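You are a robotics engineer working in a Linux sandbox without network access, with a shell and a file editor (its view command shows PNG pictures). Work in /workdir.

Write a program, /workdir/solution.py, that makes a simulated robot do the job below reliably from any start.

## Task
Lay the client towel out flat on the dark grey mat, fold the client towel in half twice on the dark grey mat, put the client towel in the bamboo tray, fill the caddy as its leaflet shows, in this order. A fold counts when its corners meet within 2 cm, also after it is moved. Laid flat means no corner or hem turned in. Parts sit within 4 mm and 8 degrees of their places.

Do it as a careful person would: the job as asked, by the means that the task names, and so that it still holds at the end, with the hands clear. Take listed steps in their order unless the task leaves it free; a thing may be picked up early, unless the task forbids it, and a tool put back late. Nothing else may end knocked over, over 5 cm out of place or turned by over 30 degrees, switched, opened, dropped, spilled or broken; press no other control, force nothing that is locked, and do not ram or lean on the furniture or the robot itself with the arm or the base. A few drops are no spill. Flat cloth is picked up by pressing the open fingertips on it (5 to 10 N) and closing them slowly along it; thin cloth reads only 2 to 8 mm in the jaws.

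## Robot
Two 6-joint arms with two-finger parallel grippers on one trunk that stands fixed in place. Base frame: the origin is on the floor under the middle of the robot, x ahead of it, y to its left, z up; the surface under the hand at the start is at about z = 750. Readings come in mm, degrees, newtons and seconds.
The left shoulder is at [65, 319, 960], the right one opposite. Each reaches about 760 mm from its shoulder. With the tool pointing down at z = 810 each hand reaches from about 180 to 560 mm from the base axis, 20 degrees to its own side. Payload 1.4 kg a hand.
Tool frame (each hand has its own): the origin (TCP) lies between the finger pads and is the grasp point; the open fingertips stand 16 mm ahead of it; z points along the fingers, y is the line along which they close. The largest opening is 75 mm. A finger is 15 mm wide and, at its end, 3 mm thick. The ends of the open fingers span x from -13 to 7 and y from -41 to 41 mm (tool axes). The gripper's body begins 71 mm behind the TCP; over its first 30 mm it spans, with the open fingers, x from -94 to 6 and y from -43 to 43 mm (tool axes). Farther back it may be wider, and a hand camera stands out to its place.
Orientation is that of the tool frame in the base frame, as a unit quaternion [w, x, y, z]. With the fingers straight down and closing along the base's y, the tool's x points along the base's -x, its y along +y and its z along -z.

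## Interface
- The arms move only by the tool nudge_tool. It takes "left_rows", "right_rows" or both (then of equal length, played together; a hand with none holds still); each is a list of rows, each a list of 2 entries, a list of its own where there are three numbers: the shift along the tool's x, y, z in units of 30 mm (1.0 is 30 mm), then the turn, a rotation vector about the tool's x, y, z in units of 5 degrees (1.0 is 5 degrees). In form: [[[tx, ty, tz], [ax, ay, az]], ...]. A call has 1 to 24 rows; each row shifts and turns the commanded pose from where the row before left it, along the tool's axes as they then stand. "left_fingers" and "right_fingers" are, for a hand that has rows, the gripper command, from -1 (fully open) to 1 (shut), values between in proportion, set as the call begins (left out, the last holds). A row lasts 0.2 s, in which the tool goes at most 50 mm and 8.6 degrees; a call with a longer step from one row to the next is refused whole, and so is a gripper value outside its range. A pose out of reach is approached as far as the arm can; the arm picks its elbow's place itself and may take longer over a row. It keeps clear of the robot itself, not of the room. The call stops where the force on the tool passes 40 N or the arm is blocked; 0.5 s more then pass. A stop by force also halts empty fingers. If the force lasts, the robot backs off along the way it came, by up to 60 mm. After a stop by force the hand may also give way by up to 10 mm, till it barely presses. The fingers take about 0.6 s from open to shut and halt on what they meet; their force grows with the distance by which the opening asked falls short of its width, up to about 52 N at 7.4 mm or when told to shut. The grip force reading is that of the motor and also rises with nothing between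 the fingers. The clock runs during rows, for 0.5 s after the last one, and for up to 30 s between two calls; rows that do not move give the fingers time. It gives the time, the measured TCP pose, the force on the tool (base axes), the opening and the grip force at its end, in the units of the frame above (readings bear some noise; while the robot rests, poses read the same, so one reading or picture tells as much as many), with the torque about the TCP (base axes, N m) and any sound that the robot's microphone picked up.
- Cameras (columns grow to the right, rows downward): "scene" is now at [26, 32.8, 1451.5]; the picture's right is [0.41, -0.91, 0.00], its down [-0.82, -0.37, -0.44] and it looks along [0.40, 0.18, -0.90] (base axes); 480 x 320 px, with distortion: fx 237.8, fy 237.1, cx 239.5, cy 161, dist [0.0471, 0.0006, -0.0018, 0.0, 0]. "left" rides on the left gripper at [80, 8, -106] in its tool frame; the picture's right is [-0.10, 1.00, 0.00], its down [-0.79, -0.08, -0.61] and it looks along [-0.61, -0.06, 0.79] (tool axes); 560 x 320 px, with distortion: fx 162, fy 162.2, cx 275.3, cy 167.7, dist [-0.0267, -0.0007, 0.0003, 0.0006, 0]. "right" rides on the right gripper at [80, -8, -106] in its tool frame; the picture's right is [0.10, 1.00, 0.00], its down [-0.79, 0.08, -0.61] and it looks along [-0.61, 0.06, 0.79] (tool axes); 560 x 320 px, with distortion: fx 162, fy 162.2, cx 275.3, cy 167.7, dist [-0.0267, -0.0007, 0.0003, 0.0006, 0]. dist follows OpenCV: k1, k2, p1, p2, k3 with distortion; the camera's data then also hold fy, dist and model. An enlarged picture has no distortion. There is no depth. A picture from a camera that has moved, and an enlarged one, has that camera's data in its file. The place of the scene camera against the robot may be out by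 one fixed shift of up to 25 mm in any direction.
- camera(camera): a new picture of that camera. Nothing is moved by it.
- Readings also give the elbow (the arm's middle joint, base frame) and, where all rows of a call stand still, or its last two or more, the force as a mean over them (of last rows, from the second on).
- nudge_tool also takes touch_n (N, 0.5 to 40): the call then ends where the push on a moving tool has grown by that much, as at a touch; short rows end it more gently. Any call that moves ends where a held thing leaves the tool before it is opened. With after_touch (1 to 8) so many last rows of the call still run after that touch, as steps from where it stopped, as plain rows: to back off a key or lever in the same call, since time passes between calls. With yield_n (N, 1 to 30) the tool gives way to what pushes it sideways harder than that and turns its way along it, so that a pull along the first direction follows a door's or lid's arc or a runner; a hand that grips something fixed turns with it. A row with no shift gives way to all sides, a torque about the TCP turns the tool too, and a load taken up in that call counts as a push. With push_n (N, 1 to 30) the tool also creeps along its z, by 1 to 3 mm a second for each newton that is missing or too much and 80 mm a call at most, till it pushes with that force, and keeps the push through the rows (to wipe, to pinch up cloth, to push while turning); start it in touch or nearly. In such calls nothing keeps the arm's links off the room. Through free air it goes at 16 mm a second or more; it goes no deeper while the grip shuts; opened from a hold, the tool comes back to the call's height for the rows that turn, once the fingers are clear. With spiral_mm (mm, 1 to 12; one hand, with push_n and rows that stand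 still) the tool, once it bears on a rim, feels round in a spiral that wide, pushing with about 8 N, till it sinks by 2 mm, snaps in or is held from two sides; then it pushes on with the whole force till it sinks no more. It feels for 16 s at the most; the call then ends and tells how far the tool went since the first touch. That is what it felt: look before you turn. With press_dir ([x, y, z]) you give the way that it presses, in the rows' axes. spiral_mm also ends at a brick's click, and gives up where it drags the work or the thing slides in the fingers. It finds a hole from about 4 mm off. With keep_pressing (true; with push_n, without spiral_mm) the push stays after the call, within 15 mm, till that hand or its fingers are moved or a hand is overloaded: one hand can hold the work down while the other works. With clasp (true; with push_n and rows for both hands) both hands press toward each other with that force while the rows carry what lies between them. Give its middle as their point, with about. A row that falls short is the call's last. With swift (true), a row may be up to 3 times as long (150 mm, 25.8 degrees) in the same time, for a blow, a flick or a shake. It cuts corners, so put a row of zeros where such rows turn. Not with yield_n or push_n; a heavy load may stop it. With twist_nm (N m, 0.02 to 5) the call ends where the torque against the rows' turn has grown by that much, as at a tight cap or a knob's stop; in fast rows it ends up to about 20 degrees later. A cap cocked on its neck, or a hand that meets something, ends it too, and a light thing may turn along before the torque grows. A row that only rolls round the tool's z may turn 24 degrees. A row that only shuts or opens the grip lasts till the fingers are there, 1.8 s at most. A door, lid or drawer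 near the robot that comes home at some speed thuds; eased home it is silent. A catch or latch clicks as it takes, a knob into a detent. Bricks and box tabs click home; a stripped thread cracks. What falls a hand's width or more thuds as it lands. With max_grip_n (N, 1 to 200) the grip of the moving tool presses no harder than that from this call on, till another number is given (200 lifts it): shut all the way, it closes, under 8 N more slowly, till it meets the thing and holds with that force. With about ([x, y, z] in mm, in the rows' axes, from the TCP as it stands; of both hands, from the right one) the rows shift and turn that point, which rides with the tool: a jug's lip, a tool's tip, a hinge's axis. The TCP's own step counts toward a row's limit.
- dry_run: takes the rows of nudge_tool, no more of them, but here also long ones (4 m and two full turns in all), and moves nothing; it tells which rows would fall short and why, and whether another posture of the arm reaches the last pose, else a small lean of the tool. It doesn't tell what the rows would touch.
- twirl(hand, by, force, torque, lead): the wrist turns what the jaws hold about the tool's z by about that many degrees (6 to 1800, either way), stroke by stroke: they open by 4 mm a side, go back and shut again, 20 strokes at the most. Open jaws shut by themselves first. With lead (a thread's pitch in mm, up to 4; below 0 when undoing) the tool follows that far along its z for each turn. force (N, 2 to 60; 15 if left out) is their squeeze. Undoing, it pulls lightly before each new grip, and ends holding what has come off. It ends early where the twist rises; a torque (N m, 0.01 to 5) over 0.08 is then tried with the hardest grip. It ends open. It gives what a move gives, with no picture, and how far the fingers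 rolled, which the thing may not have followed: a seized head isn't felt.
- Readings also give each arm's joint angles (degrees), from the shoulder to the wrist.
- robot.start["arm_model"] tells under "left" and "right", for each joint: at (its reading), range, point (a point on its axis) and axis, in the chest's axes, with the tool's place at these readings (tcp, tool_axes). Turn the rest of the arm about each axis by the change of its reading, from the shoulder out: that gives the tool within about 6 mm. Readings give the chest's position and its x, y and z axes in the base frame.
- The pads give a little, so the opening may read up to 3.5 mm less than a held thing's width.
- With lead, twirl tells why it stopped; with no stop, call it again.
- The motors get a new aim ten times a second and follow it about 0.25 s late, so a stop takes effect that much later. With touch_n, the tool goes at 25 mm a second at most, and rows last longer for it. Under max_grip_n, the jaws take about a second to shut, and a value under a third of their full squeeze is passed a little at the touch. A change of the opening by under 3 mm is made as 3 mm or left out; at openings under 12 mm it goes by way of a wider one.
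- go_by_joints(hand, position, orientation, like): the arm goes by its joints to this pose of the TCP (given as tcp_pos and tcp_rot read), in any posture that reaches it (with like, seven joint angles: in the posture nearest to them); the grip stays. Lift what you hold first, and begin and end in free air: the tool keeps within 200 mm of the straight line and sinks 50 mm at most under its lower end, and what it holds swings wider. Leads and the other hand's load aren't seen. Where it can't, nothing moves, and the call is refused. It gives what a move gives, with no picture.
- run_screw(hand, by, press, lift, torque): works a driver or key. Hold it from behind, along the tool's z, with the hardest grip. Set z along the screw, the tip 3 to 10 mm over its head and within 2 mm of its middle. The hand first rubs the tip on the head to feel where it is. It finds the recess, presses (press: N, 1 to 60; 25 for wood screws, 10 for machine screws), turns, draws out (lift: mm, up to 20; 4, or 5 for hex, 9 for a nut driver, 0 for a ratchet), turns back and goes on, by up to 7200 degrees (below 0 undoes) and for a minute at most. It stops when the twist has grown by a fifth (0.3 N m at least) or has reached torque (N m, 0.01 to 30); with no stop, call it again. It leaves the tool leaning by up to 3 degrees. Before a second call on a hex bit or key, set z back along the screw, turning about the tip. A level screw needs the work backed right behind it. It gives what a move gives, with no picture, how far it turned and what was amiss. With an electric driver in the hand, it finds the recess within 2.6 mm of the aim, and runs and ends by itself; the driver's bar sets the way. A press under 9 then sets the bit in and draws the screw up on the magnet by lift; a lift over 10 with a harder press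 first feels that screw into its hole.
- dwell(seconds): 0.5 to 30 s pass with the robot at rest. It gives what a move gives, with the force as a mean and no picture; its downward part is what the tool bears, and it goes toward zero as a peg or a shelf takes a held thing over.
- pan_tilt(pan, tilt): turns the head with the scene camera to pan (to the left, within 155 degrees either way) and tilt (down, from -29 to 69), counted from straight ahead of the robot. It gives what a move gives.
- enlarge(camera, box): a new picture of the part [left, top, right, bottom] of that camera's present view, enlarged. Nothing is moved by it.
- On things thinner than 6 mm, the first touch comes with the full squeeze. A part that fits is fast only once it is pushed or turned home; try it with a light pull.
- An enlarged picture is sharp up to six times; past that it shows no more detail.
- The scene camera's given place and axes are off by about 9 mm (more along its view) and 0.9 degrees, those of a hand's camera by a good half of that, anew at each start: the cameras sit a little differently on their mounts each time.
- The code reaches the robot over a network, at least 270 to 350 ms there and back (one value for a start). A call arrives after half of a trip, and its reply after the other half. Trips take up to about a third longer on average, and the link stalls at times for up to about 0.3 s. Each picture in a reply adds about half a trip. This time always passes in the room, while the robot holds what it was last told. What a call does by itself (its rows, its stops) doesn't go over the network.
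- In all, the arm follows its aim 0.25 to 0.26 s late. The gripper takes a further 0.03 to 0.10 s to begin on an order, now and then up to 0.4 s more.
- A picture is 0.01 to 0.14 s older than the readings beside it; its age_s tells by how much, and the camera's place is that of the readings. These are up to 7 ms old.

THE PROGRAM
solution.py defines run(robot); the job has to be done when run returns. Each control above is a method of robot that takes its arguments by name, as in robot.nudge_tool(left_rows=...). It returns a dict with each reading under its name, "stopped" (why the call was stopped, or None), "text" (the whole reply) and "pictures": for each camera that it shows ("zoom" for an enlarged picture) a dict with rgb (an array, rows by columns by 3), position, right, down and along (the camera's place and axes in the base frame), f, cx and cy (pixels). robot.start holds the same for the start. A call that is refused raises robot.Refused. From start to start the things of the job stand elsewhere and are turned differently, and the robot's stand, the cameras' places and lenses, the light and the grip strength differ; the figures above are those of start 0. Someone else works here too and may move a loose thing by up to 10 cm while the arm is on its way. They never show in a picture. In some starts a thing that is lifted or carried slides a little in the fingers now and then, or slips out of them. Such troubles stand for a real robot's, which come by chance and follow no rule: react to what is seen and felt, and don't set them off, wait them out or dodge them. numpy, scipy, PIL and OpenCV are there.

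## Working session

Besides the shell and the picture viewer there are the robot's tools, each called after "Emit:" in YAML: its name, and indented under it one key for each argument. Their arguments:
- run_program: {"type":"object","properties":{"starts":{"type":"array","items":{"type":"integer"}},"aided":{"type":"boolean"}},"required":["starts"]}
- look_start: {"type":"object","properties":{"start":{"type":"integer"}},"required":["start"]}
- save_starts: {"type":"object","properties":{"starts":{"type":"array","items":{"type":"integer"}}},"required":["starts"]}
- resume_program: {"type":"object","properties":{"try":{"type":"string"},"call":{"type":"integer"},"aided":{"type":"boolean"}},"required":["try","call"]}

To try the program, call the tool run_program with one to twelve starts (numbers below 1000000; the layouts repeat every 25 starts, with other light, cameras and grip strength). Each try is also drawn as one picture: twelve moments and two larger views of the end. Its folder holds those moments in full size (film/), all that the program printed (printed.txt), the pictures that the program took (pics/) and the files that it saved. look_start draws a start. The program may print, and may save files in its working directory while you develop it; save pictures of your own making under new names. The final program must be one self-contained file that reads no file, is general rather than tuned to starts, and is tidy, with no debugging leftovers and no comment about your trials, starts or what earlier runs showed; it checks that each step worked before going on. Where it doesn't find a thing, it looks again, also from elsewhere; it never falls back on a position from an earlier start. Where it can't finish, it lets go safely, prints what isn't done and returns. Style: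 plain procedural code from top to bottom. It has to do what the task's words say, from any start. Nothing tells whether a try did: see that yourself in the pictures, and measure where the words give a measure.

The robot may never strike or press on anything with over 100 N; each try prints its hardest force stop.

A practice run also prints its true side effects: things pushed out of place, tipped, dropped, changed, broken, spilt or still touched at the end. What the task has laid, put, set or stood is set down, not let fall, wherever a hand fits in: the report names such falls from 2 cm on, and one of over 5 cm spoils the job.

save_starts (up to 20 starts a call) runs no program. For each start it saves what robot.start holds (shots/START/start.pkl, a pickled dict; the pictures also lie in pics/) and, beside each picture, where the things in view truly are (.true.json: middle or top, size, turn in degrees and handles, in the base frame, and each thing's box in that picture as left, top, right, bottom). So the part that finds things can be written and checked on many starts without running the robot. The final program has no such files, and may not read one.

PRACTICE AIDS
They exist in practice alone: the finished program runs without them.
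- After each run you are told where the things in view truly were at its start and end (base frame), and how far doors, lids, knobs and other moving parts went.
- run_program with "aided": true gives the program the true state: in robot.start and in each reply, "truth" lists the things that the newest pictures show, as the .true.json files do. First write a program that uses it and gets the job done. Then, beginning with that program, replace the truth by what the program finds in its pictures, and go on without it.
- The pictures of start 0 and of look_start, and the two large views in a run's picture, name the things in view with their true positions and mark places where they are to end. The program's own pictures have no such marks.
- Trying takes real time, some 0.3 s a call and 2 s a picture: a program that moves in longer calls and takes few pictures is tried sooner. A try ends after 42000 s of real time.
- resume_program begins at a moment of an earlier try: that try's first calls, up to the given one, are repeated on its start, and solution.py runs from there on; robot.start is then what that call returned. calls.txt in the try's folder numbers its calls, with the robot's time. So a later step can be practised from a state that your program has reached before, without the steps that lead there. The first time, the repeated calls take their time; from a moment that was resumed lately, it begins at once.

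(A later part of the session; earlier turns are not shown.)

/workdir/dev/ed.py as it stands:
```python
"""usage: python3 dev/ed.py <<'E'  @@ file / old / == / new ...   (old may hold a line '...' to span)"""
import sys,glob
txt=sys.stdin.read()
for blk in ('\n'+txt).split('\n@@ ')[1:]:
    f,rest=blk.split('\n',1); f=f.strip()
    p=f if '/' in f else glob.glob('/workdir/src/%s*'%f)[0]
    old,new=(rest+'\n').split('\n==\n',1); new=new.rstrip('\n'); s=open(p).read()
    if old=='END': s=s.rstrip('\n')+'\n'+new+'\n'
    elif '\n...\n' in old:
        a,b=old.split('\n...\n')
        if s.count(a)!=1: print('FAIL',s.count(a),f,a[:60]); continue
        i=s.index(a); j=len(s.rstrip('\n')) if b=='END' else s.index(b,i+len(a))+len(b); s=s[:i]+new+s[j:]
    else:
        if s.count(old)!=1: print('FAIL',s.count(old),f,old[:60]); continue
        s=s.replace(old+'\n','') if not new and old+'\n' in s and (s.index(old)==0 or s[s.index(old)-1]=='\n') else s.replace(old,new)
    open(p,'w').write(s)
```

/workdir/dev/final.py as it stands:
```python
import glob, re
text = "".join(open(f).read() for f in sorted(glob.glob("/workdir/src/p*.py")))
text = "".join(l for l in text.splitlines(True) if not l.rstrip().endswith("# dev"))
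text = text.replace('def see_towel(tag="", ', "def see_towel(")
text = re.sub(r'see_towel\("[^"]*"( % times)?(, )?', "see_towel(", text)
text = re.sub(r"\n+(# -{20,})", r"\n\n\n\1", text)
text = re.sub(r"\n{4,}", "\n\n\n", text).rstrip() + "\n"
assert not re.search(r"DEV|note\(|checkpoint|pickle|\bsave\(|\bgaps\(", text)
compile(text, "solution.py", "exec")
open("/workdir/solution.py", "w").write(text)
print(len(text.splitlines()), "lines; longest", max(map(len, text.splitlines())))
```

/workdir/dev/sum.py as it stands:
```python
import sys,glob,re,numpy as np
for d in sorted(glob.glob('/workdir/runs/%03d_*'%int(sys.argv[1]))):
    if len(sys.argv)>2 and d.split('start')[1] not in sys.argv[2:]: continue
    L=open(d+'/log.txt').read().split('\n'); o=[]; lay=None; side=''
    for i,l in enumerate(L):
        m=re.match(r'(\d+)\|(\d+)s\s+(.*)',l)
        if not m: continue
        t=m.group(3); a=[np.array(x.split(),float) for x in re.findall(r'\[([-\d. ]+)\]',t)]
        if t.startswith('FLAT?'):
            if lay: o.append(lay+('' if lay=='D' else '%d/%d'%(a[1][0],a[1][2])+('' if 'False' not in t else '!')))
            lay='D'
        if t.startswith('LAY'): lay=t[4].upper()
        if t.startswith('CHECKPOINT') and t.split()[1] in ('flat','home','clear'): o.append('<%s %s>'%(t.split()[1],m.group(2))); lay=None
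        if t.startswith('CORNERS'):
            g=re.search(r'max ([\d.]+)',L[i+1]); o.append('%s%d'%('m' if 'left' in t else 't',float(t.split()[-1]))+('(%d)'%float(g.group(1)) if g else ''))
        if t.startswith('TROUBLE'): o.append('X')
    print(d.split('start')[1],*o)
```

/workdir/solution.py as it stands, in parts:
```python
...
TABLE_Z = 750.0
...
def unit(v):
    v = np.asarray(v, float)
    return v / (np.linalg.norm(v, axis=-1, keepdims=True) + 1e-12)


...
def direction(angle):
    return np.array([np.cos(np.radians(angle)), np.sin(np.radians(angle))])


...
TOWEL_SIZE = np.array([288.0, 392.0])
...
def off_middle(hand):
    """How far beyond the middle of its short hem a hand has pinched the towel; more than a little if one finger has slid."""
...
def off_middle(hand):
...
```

```bash
cd /workdir && python3 dev/sum.py 096 2>&1 | cut -c1-420
```

```text
200 <clear 266> D C251/254! H288/295 <flat 641> m12(15) X D C250/289 H290/293 <flat 1240> m24(27) m14(18) t18(22) t6(10) <home 1575>
201 <clear 231> D C122/257! D C253/241 H289/295 <flat 814> m15(19) t21(25) t4(9) <home 1106> X
202 <clear 293> D C167/256! C201/288! H293/287 <flat 767> m22(29) m7(13) t21(23) t13(14) t4(6) <home 1141>
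203 <clear 220> D C284/287! C290/288! C269/260 X H89/296 D C191/26! D C268/289 H281/254 C257/213 H285/285 <flat 1476> m19(22) m8(14) t17(20) t20(24) t3(14) <home 1970>
204 X X <clear 389> D C151/283! H274/283 H285/281 <flat 885> m18(21) X m15(21) X D C118/143! D C143/154 D X C278/57! D C227/287 H294/277 H258/284! C219/256 H292/297
206 <clear 125> D D C264/216 H265/279 C262/260 H242/253 C196/213! H255/256 D C232/217 H292/279! H286/291 <flat 1435> m20(25) m8(12) t16(19) t9(13) <home 1766>
208 <clear 231> D C245/239 H293/287 <flat 605> m18(18) m14(24) t25(32) t21(25) t9(20) <home 1104>
209 <clear 125> D C193/220! D D D C225/279 H275/277 H289/290 <flat 1065> m12(18) t37(42) t23(28) X D D C281/274 H235/295 C241/244! H271/263 C249/240 H280/279 <flat 2389> m15(21)
210 <clear 122> D C208/286 H293/283 <flat 476> m23(26) m13(12) t20(22) t8(11) <home 829>
211 <clear 131> D C252/243 H279/293 <flat 492> m12(18) t27(54) t39(42) t33(38) t25(30) X D C135/291! C286/273 H276/285 H271/283 C286/285 <flat 1552> m16(22) m10(12) t19(22) t4(9) <home 1904>
222 <clear 257> D C285/286 H289/281 <flat 606> m27(30) m7(11) t18(21) t7(12) <home 929>
224 <clear 124> D C139/291! H296/255 C218/217! X H162/238! D C227/222! H263/247 C216/195 H244/255 C193/210! H293/279 <flat 1426> m15(20) t35(39) t14(18) t5(13) <home 1761> X
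```

```bash
cd /workdir && python3 dev/ed.py <<'E'
@@ p5
    middles = near + (TOWEL_SIZE[0] / 2 - 1.5) * unit(far - near)
==
    middles = near + (TOWEL_SIZE[0] / 2 + 1) * unit(far - near)
@@ p5
        miss = off_middle(hand)
        if abs(miss) < 7:
==
        miss = off_middle(hand) - 1
        if abs(miss) < 6:
@@ p5
    end += 6.5 * direction(yaw - 130)  # the inner layer reaches farther than the pinched one
==
    end += 2.5 * direction(yaw - 125)  # the inner layer reaches farther than the pinched one
@@ p5
TABLE_Z, 16, 19)
==
TABLE_Z, 12, 16)
@@ p5
(0.7, 0.96, np.inf)[ridge_tries]
==
(0.7, 0.85, np.inf)[ridge_tries]
E
python3 dev/final.py && cat > dev/names.py <<'E'
import ast, builtins, dis, types, sys
src=open('/workdir/solution.py').read()
ns={}; exec(compile(src,'s','exec'),ns)
used=set()
def walk(co):
    for i in dis.get_instructions(co):
        if i.opname in('LOAD_GLOBAL','LOAD_NAME'):
            used.add(i.argval)
            if i.argval not in ns and not hasattr(builtins,i.argval): print('undefined',co.co_name,i.argval)
    for c in co.co_consts:
        if isinstance(c,types.CodeType): walk(c)
walk(compile(src,'s','exec'))
print('unused', [k for k in ns if k not in used and not k.startswith('__')])
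for f in ast.walk(ast.parse(src)):
    if isinstance(f,ast.FunctionDef):
        st={n.id for n in ast.walk(f) if isinstance(n,ast.Name) and isinstance(n.ctx,ast.Store)}|{a.arg for a in f.args.args}
        ld={n.id for n in ast.walk(f) if isinstance(n,ast.Name) and isinstance(n.ctx,ast.Load)}
        if st-ld-{'_'}: print('unused local',f.name,st-ld-{'_'})
E
python3 dev/names.py; sed -n 1,330p solution.py
```

```text
2112 lines; longest 145
unused ['on_plane', 'in_reach', 'run']
"""Spread and fold the client towel, lay it in the tray, then fill the manicure caddy.

Lengths are in mm, angles in degrees, poses are 4 x 4 matrices. The "world" frame is the base frame as fixed by
the mat in the scene camera. The arms' readings differ from it; that difference is learnt from the hand cameras.
"""
from contextlib import suppress
from itertools import chain, combinations

import cv2
import numpy as np
from scipy.ndimage import gaussian_filter, gaussian_filter1d, maximum_filter1d, minimum_filter1d
from scipy.optimize import least_squares
from scipy.spatial.transform import Rotation

TABLE_Z = 750.0
BOARD_Z = 758.0
TRAY_Z = 763.5  # where its rounded rim shows as an edge
TRAY_FLOOR_Z = 754.0
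CADDY_Z = 782.0
HOLE_Z = 764.0
TRAVEL_Z = 900.0
CARRY_Z = 935.0
MAT_SIZE = (390, 470)
TRAY_SIZE = (270, 220)
BOARD_SIZE = (320, 200)
CADDY_SIZE = (184, 98)
HOLE_RADIUS = 15.4
HOLES = np.array([[-69, 24], [-23, 24], [23, 24], [69, 24], [-50, -24], [0, -24], [50, -24]], float)

SIDE = {"left": 1, "right": -1}
JOINT_RANGE = np.array([[-148, 173], [-88, 118], [2, 175], [-88, 88], [2, 178], [-118, 118]], float)
UPPER_ARM, FOREARM, WRIST_LINK = 264.0, 252.3, 74.1
FINGER = ((16, -8, 3), (-15, -30, 9), (-42, -52, 18), (-71, -94, 30))  # along the tool: z, rear edge x, thickness
GRIPPER_BODY = np.array([[x, y, z] for x, z, half in ((-94, -71, 45), (6, -71, 45), (-120, -155, 40), (103, -101, 19)) for y in (-half, half)])
UP = np.array([0.0, 0.0, 1.0])

S = {}  # all that is known about the robot and the room


class Failed(Exception):
    """A step could not be done."""


# ---------------------------------------------------------------- geometry

def unit(v):
    v = np.asarray(v, float)
    return v / (np.linalg.norm(v, axis=-1, keepdims=True) + 1e-12)


def length(v):
    return np.linalg.norm(v, axis=-1)


def heading(v):
    return np.degrees(np.arctan2(v[1], v[0]))


def direction(angle):
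    return np.array([np.cos(np.radians(angle)), np.sin(np.radians(angle))])


def wrap(angle):
    return (angle + 180) % 360 - 180


def at_height(xy, z):
    xy = np.asarray(xy, float)[..., :2]
    return np.concatenate([xy, np.full(xy.shape[:-1] + (1,), float(z))], -1)


def turn(vector):
    return cv2.Rodrigues(np.radians(np.asarray(vector, float)))[0]


def turn_vector(R):
    return Rotation.from_matrix(R).as_rotvec(degrees=True)


def pose(position, R=None):
    T = np.eye(4)
    T[:3, 3] = position
    if R is not None:
        T[:3, :3] = R
    return T


def flat_pose(place, z):
    return pose([place[0], place[1], z], turn([0, 0, place[2]]))


def tool_pose(position, yaw, pitch=0.0, roll=0.0):
    """Fingers down and the camera facing along yaw; pitch swings the fingertips forward."""
    return pose(position, turn([0, 0, yaw]) @ np.diag([-1.0, 1, -1]) @ turn([0, -pitch, 0]) @ turn([roll, 0, 0]))


def apply(T, points):
    return np.asarray(points, float) @ T[:3, :3].T + T[:3, 3]


def shifted(T, by):
    return pose(T[:3, 3] + by, T[:3, :3])


def offset(T, change):
    """T shifted by change[:3] and turned about its own origin by change[3:], both in the base's axes."""
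    return pose(T[:3, 3] + change[:3], turn(change[3:6]) @ T[:3, :3])


def difference(A, B):
    """The change that takes A to B."""
    return np.r_[B[:3, 3] - A[:3, 3], turn_vector(B[:3, :3] @ A[:3, :3].T)]


# ---------------------------------------------------------------- the arms and the errors of their readings

def solve_arm(hand, T):
    """Joint angles for a tool pose, the room left to their limits (negative: out of reach) and the links' frames."""
    side, R = SIDE[hand], T[:3, :3]
    foot = np.array([60.0, 300 * side, 960])
    wrist = T[:3, 3] - R @ [44.3, 0, 166.3]
    out = unit((wrist - foot) * [1, 1, 0])
    across = np.array([-out[1], out[0], 0])
    link = unit(R[:, 2] - across * (R[:, 2] @ across))
    link_angle = np.arctan2(link @ out, link[2]) % (2 * np.pi)
    level = out * link[2] - UP * (link @ out)
    shoulder, knuckle = foot + 20 * out, wrist - WRIST_LINK * link
    span = length(knuckle - shoulder)
    bend = np.arccos(np.clip((span ** 2 - UPPER_ARM ** 2 - FOREARM ** 2) / (2 * UPPER_ARM * FOREARM), -1, 1))
    lean = (np.arctan2((knuckle - shoulder) @ out, (knuckle - shoulder)[2])
            - np.arctan2(FOREARM * np.sin(bend), UPPER_ARM + FOREARM * np.cos(bend)))
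    swing = np.arccos(np.clip(-side * R[:, 2] @ across, -1, 1))
    spin = side * np.arctan2(level @ R[:, 1], level @ R[:, 0])
    joints = np.degrees([-side * np.arctan2(out[1], out[0]), lean, bend, link_angle - lean - bend, swing, spin])
    joints += [0, 0, 13.76, -13.76, 0, 0]
    room = min((joints - JOINT_RANGE[:, 0]).min(), (JOINT_RANGE[:, 1] - joints).min(), UPPER_ARM + FOREARM - 2.5 - span)
    elbow = shoulder + UPPER_ARM * (out * np.sin(lean) + UP * np.cos(lean))
    frames = [(foot, np.array([[1.0, 0, 0], [0, 0, -1], [0, 1, 0]]))]
    for origin, angle in ((shoulder, 0), (elbow, lean), (knuckle, lean + bend)):
        frames.append((origin, np.c_[out, across, UP] @ turn([0, np.degrees(angle), 0])))
    frames += [(wrist, np.c_[link, level, across]), (wrist, R[:, [1, 2, 0]])]
    return joints, room, frames


def error_terms(hand, T):
    """How a typical flaw of each link would displace the tool at the read pose T (each joint turns about y)."""
    joints, _, frames = solve_arm(hand, T)
    blocks = []
    for (origin, R), shift, tilt, zero in zip(frames, (20, 3, 3, 3, 2, 2), (1, .5, .5, .5, .5, .8), (2, 1.5, 1.5, 3, 2, 2)):
        axes = R * [tilt, zero, tilt]
        lever = np.radians(np.cross(axes.T, T[:3, 3] - origin).T)
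        blocks.append(np.block([[R * shift, lever], [np.zeros((3, 3)), axes]]))
    return joints, np.hstack(blocks)


def error_covariance(a, b):
    nearness = np.exp(-0.5 * np.sum(((a[0] - b[0]) / [30, 30, 40, 40, 40, 90]) ** 2))
    play = np.array([.6, .6, .4, .12, .12, .15]) * (a is b)
    return a[1] @ b[1].T + np.diag(nearness * np.array([2, 2, 2, .25, .25, .25]) ** 2 + play ** 2)


def learn_error(hand, T, weights, values):
    """Add a sighting: at the read pose T, weights @ error = values, with noise of unit size."""
    seen = S["sightings"][hand]
    seen.append((error_terms(hand, T), weights, values))
    K = np.block([[wa @ error_covariance(a, b) @ wb.T for b, wb, _ in seen] for a, wa, _ in seen])
    S["error_fit"][hand] = np.linalg.inv(K + np.eye(len(K))), np.concatenate([v for _, _, v in seen])


def expected_error(hand, T):
    """Mean and covariance of the change from the read pose T to the pose in the world."""
    here, seen = error_terms(hand, T), S["sightings"][hand]
    if not seen:
        return np.zeros(6), error_covariance(here, here)
    inverse, values = S["error_fit"][hand]
    k = np.hstack([error_covariance(here, there) @ weights.T for there, weights, _ in seen])
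    gain = k @ inverse
    return gain @ values, error_covariance(here, here) - gain @ k.T


def to_world(hand, T):
    return offset(T, expected_error(hand, T)[0])


def to_reading(hand, T):
    guess = offset(T, -expected_error(hand, T)[0])
    return offset(T, -expected_error(hand, guess)[0])


def read_pose(hand):
    w, x, y, z = S["reply"][hand + "_tcp_rot"]
    return pose(S["reply"][hand + "_tcp_pos"], Rotation.from_quat([x, y, z, w]).as_matrix())


def hand_pose(hand):
    return to_world(hand, read_pose(hand))


def opening(hand):
    return S["reply"][hand + "_width"]


# ---------------------------------------------------------------- pictures

def given_pose(picture):
    U, _, V = np.linalg.svd(np.c_[picture["right"], picture["down"], picture["along"]])
    return pose(picture["position"], U @ V)


def prepare(camera, picture):
    """Add the camera's pose in the world and the colours relative to the table top to a picture."""
    view = dict(picture, camera=camera)
    if camera == "scene":
        view["pose"] = S["scene_fix"] @ given_pose(picture)
    else:
        view["reading"] = given_pose(picture) @ np.linalg.inv(S["given_mount"][camera])
        view["pose"] = to_world(camera, view["reading"]) @ S["mount"][camera]
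    view["image"] = cv2.GaussianBlur(picture["rgb"].astype(np.float32), (0, 0), 0.8)
    if camera not in S["white"]:
        x, y = np.meshgrid(np.arange(250, 750, 8), np.arange(-350, 350, 8))
        colours = sample(view["image"], project(view, at_height(np.c_[x.ravel(), y.ravel()], TABLE_Z)))
        colours = colours[colours.min(1) > 0.7 * colours.max(1)]
        level = colours.sum(1) / np.percentile(colours.sum(1), 93)
        S["white"][camera] = np.median(colours[level > 0.75], 0)
        if S["white"][camera].max() > 240:  # overexposed: go by the mat
            S["white"][camera] = np.median(colours[(level > 0.35) & (level < 0.75)], 0) / [.505, .53, .568]
    view["image"] /= S["white"][camera]
    view["bare"] = view["image"].copy()
    if camera != "scene":
        view["image"][gripper_mask(view)] = np.nan
    return view


def gripper_mask(view):
    """The pixels of a hand's picture that its own gripper covers."""
    half = opening(view["camera"]) / 2
    parts = [[[x, y, z] for x, z in ((10, -69), (10, -110), (-94, -69), (-94, -170)) for y in (-46, 46)]]
    for sign in (1, -1):
        parts += [[[x, sign * (half + y), z] for z, back, thick in FINGER[k:k + 2] for x in (7.5, back) for y in (-1.5, thick + 1.5)]
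                  for k in range(len(FINGER) - 1)]
    mask = np.zeros(view["rgb"].shape[:2], np.uint8)
    for part in parts:
        cv2.fillConvexPoly(mask, cv2.convexHull(project(view, part, S["mount"][view["camera"]]).astype(np.int32)), 1)
    return cv2.dilate(mask, np.ones((3, 3), np.uint8)) > 0


def project(view, points, camera_pose=None):
    T = view["pose"] if camera_pose is None else camera_pose
    local = (np.asarray(points, float) - T[:3, 3]) @ T[:3, :3]
    flat = local[..., :2] / np.maximum(local[..., 2:], 1.0)
    if view.get("dist") is not None:
        k1, k2, p1, p2 = view["dist"][:4]
        x, y = np.clip(flat[..., 0], -3, 3), np.clip(flat[..., 1], -3, 3)
        r2 = np.minimum(x * x + y * y, 7.0)
        skew = np.stack([2 * p1 * x * y + p2 * (r2 + 2 * x * x), p1 * (r2 + 2 * y * y) + 2 * p2 * x * y], -1)
        flat = flat * (1 + k1 * r2 + k2 * r2 * r2)[..., None] + skew
    return flat * [view["f"], view.get("fy", view["f"])] + [view["cx"], view["cy"]]


def rays(view, pixels):
    """Directions through pixels, in the camera's own axes."""
    K = np.array([[view["f"], 0, view["cx"]], [0, view.get("fy", view["f"]), view["cy"]], [0, 0, 1]])
    dist = np.zeros(5) if view.get("dist") is None else np.asarray(view["dist"], float)
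    flat = cv2.undistortPoints(np.asarray(pixels, float).reshape(-1, 1, 2), K, dist)
    return at_height(flat.reshape(np.shape(pixels)), 1)


def on_plane(view, pixels, z):
    eye, ways = view["pose"][:3, 3], rays(view, pixels) @ view["pose"][:3, :3].T
    return eye + ways * (z - eye[2]) / ways[..., 2:]


def sample(image, pixels):
    """The image's values at the pixels; NaN outside of it."""
    grid = np.clip(pixels, -9999, 9999).astype(np.float32).reshape(len(pixels), -1, 2)
    values = cv2.remap(np.asarray(image, np.float32), grid, None, cv2.INTER_LINEAR, borderValue=(np.nan,) * 4)
    return values.reshape(np.shape(pixels)[:-1] + np.shape(image)[2:])


def hue_saturation_value(colours):
    flat = np.nan_to_num(np.asarray(colours, np.float32)).reshape(-1, 1, 3)
    return np.moveaxis(cv2.cvtColor(flat, cv2.COLOR_RGB2HSV).reshape(np.shape(colours)), -1, 0)


def has_colour(colours, name):
    hue, spread, saturations, values = COLOURS[name]
    h, s, v = hue_saturation_value(colours)
    return (abs(wrap(h - hue)) <= spread) & (s >= saturations[0]) & (s <= saturations[1]) & (v > values[0]) & (v < values[1])


def shows(view, colours, name):
    """Like has_colour, but allows for the caddy's top being burnt out in a bright picture."""
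    if name != "caddy":
        return has_colour(colours, name)
    burnt = np.nan_to_num(colours[..., 0]) * S["white"][view["camera"]][0] > 247
    return has_colour(colours, name) | has_colour(colours, "pale pink") | burnt


COLOURS = {  # hue, its spread, range of saturation, range of brightness
    "mat": (0, 180, (0, .3), (.22, .72)),
    "table": (0, 180, (0, .13), (.68, 9)),
    "caddy": (335, 28, (.1, .42), (.85, 9)),
    "pale pink": (315, 50, (.055, .42), (1.03, 9)),
    "pink": (340, 35, (.08, .55), (.15, 9)),
    "tray": (33, 16, (.3, .9), (.25, 9)),
    "towel": (168, 22, (.22, 1), (.1, 9)),
    "board": (48, 30, (.05, .25), (.65, 9)),
    "white": (0, 180, (0, .15), (.55, 9)),
    "grey": (0, 180, (0, .2), (.18, 9)),
    "red": (355, 14, (.5, 1), (.15, 9)),
    "black": (0, 180, (0, .45), (0, .33)),
    "dark": (0, 180, (0, .45), (0, .43)),
    "blue": (215, 16, (.35, 1), (.15, 9)),
    "amber": (38, 13, (.48, 1), (.2, 9)),
    "copper": (18, 14, (.25, .7), (.2, 9)),
    "purple": (283, 24, (.22, .75), (.15, 9)),
}


def biggest_patch(mask):
    count, labels, stats, _ = cv2.connectedComponentsWithStats(mask.astype(np.uint8))
    return labels == 1 + np.argmax(stats[1:, cv2.CC_STAT_AREA]) if count > 1 else labels > 0


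def rectangle_rim(size, spacing, inset):
    """Points along the sides of a rectangle, with their outward normals."""
    points, normals = [], []
    for axis in (0, 1):
        for sign in (1, -1):
            for t in np.arange(inset - size[1 - axis] / 2, size[1 - axis] / 2 - inset + 1e-6, spacing):
```

```bash
cd /workdir && grep -n -A4 "^def in_reach\|^def on_plane" src/*.py; grep -ln "on_plane\|in_reach" dev/*.py; cat dev/build.sh
```

```text
src/p2_vision.py:67:def on_plane(view, pixels, z):
src/p2_vision.py-68-    eye, ways = view["pose"][:3, 3], rays(view, pixels) @ view["pose"][:3, :3].T
src/p2_vision.py-69-    return eye + ways * (z - eye[2]) / ways[..., 2:]
src/p2_vision.py-70-
src/p2_vision.py-71-
--
src/p3_motion.py:38:def in_reach(hand, T, margin=3.0):
src/p3_motion.py-39-    return solve_arm(hand, to_reading(hand, T))[1] > margin
src/p3_motion.py-40-
src/p3_motion.py-41-
src/p3_motion.py-42-def lean_until(hand, T, good):
dev/k3.py
dev/t2.py
dev/x3.py
#!/bin/bash
# usage: dev/build.sh experiment.py
cd /workdir; cat src/p*.py dev/hooks.py "$@" > solution.py; python3 -m py_compile solution.py
```

```bash
cd /workdir && (echo; sed -n 67,71p src/p2_vision.py) >> dev/hooks.py && sed -i 67,71d src/p2_vision.py && sed -i 38,41d src/p3_motion.py && python3 dev/final.py && python3 dev/names.py && cp solution.py dev/tidy_097.py
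```

```text
2103 lines; longest 145
unused ['rays', 'run']
```

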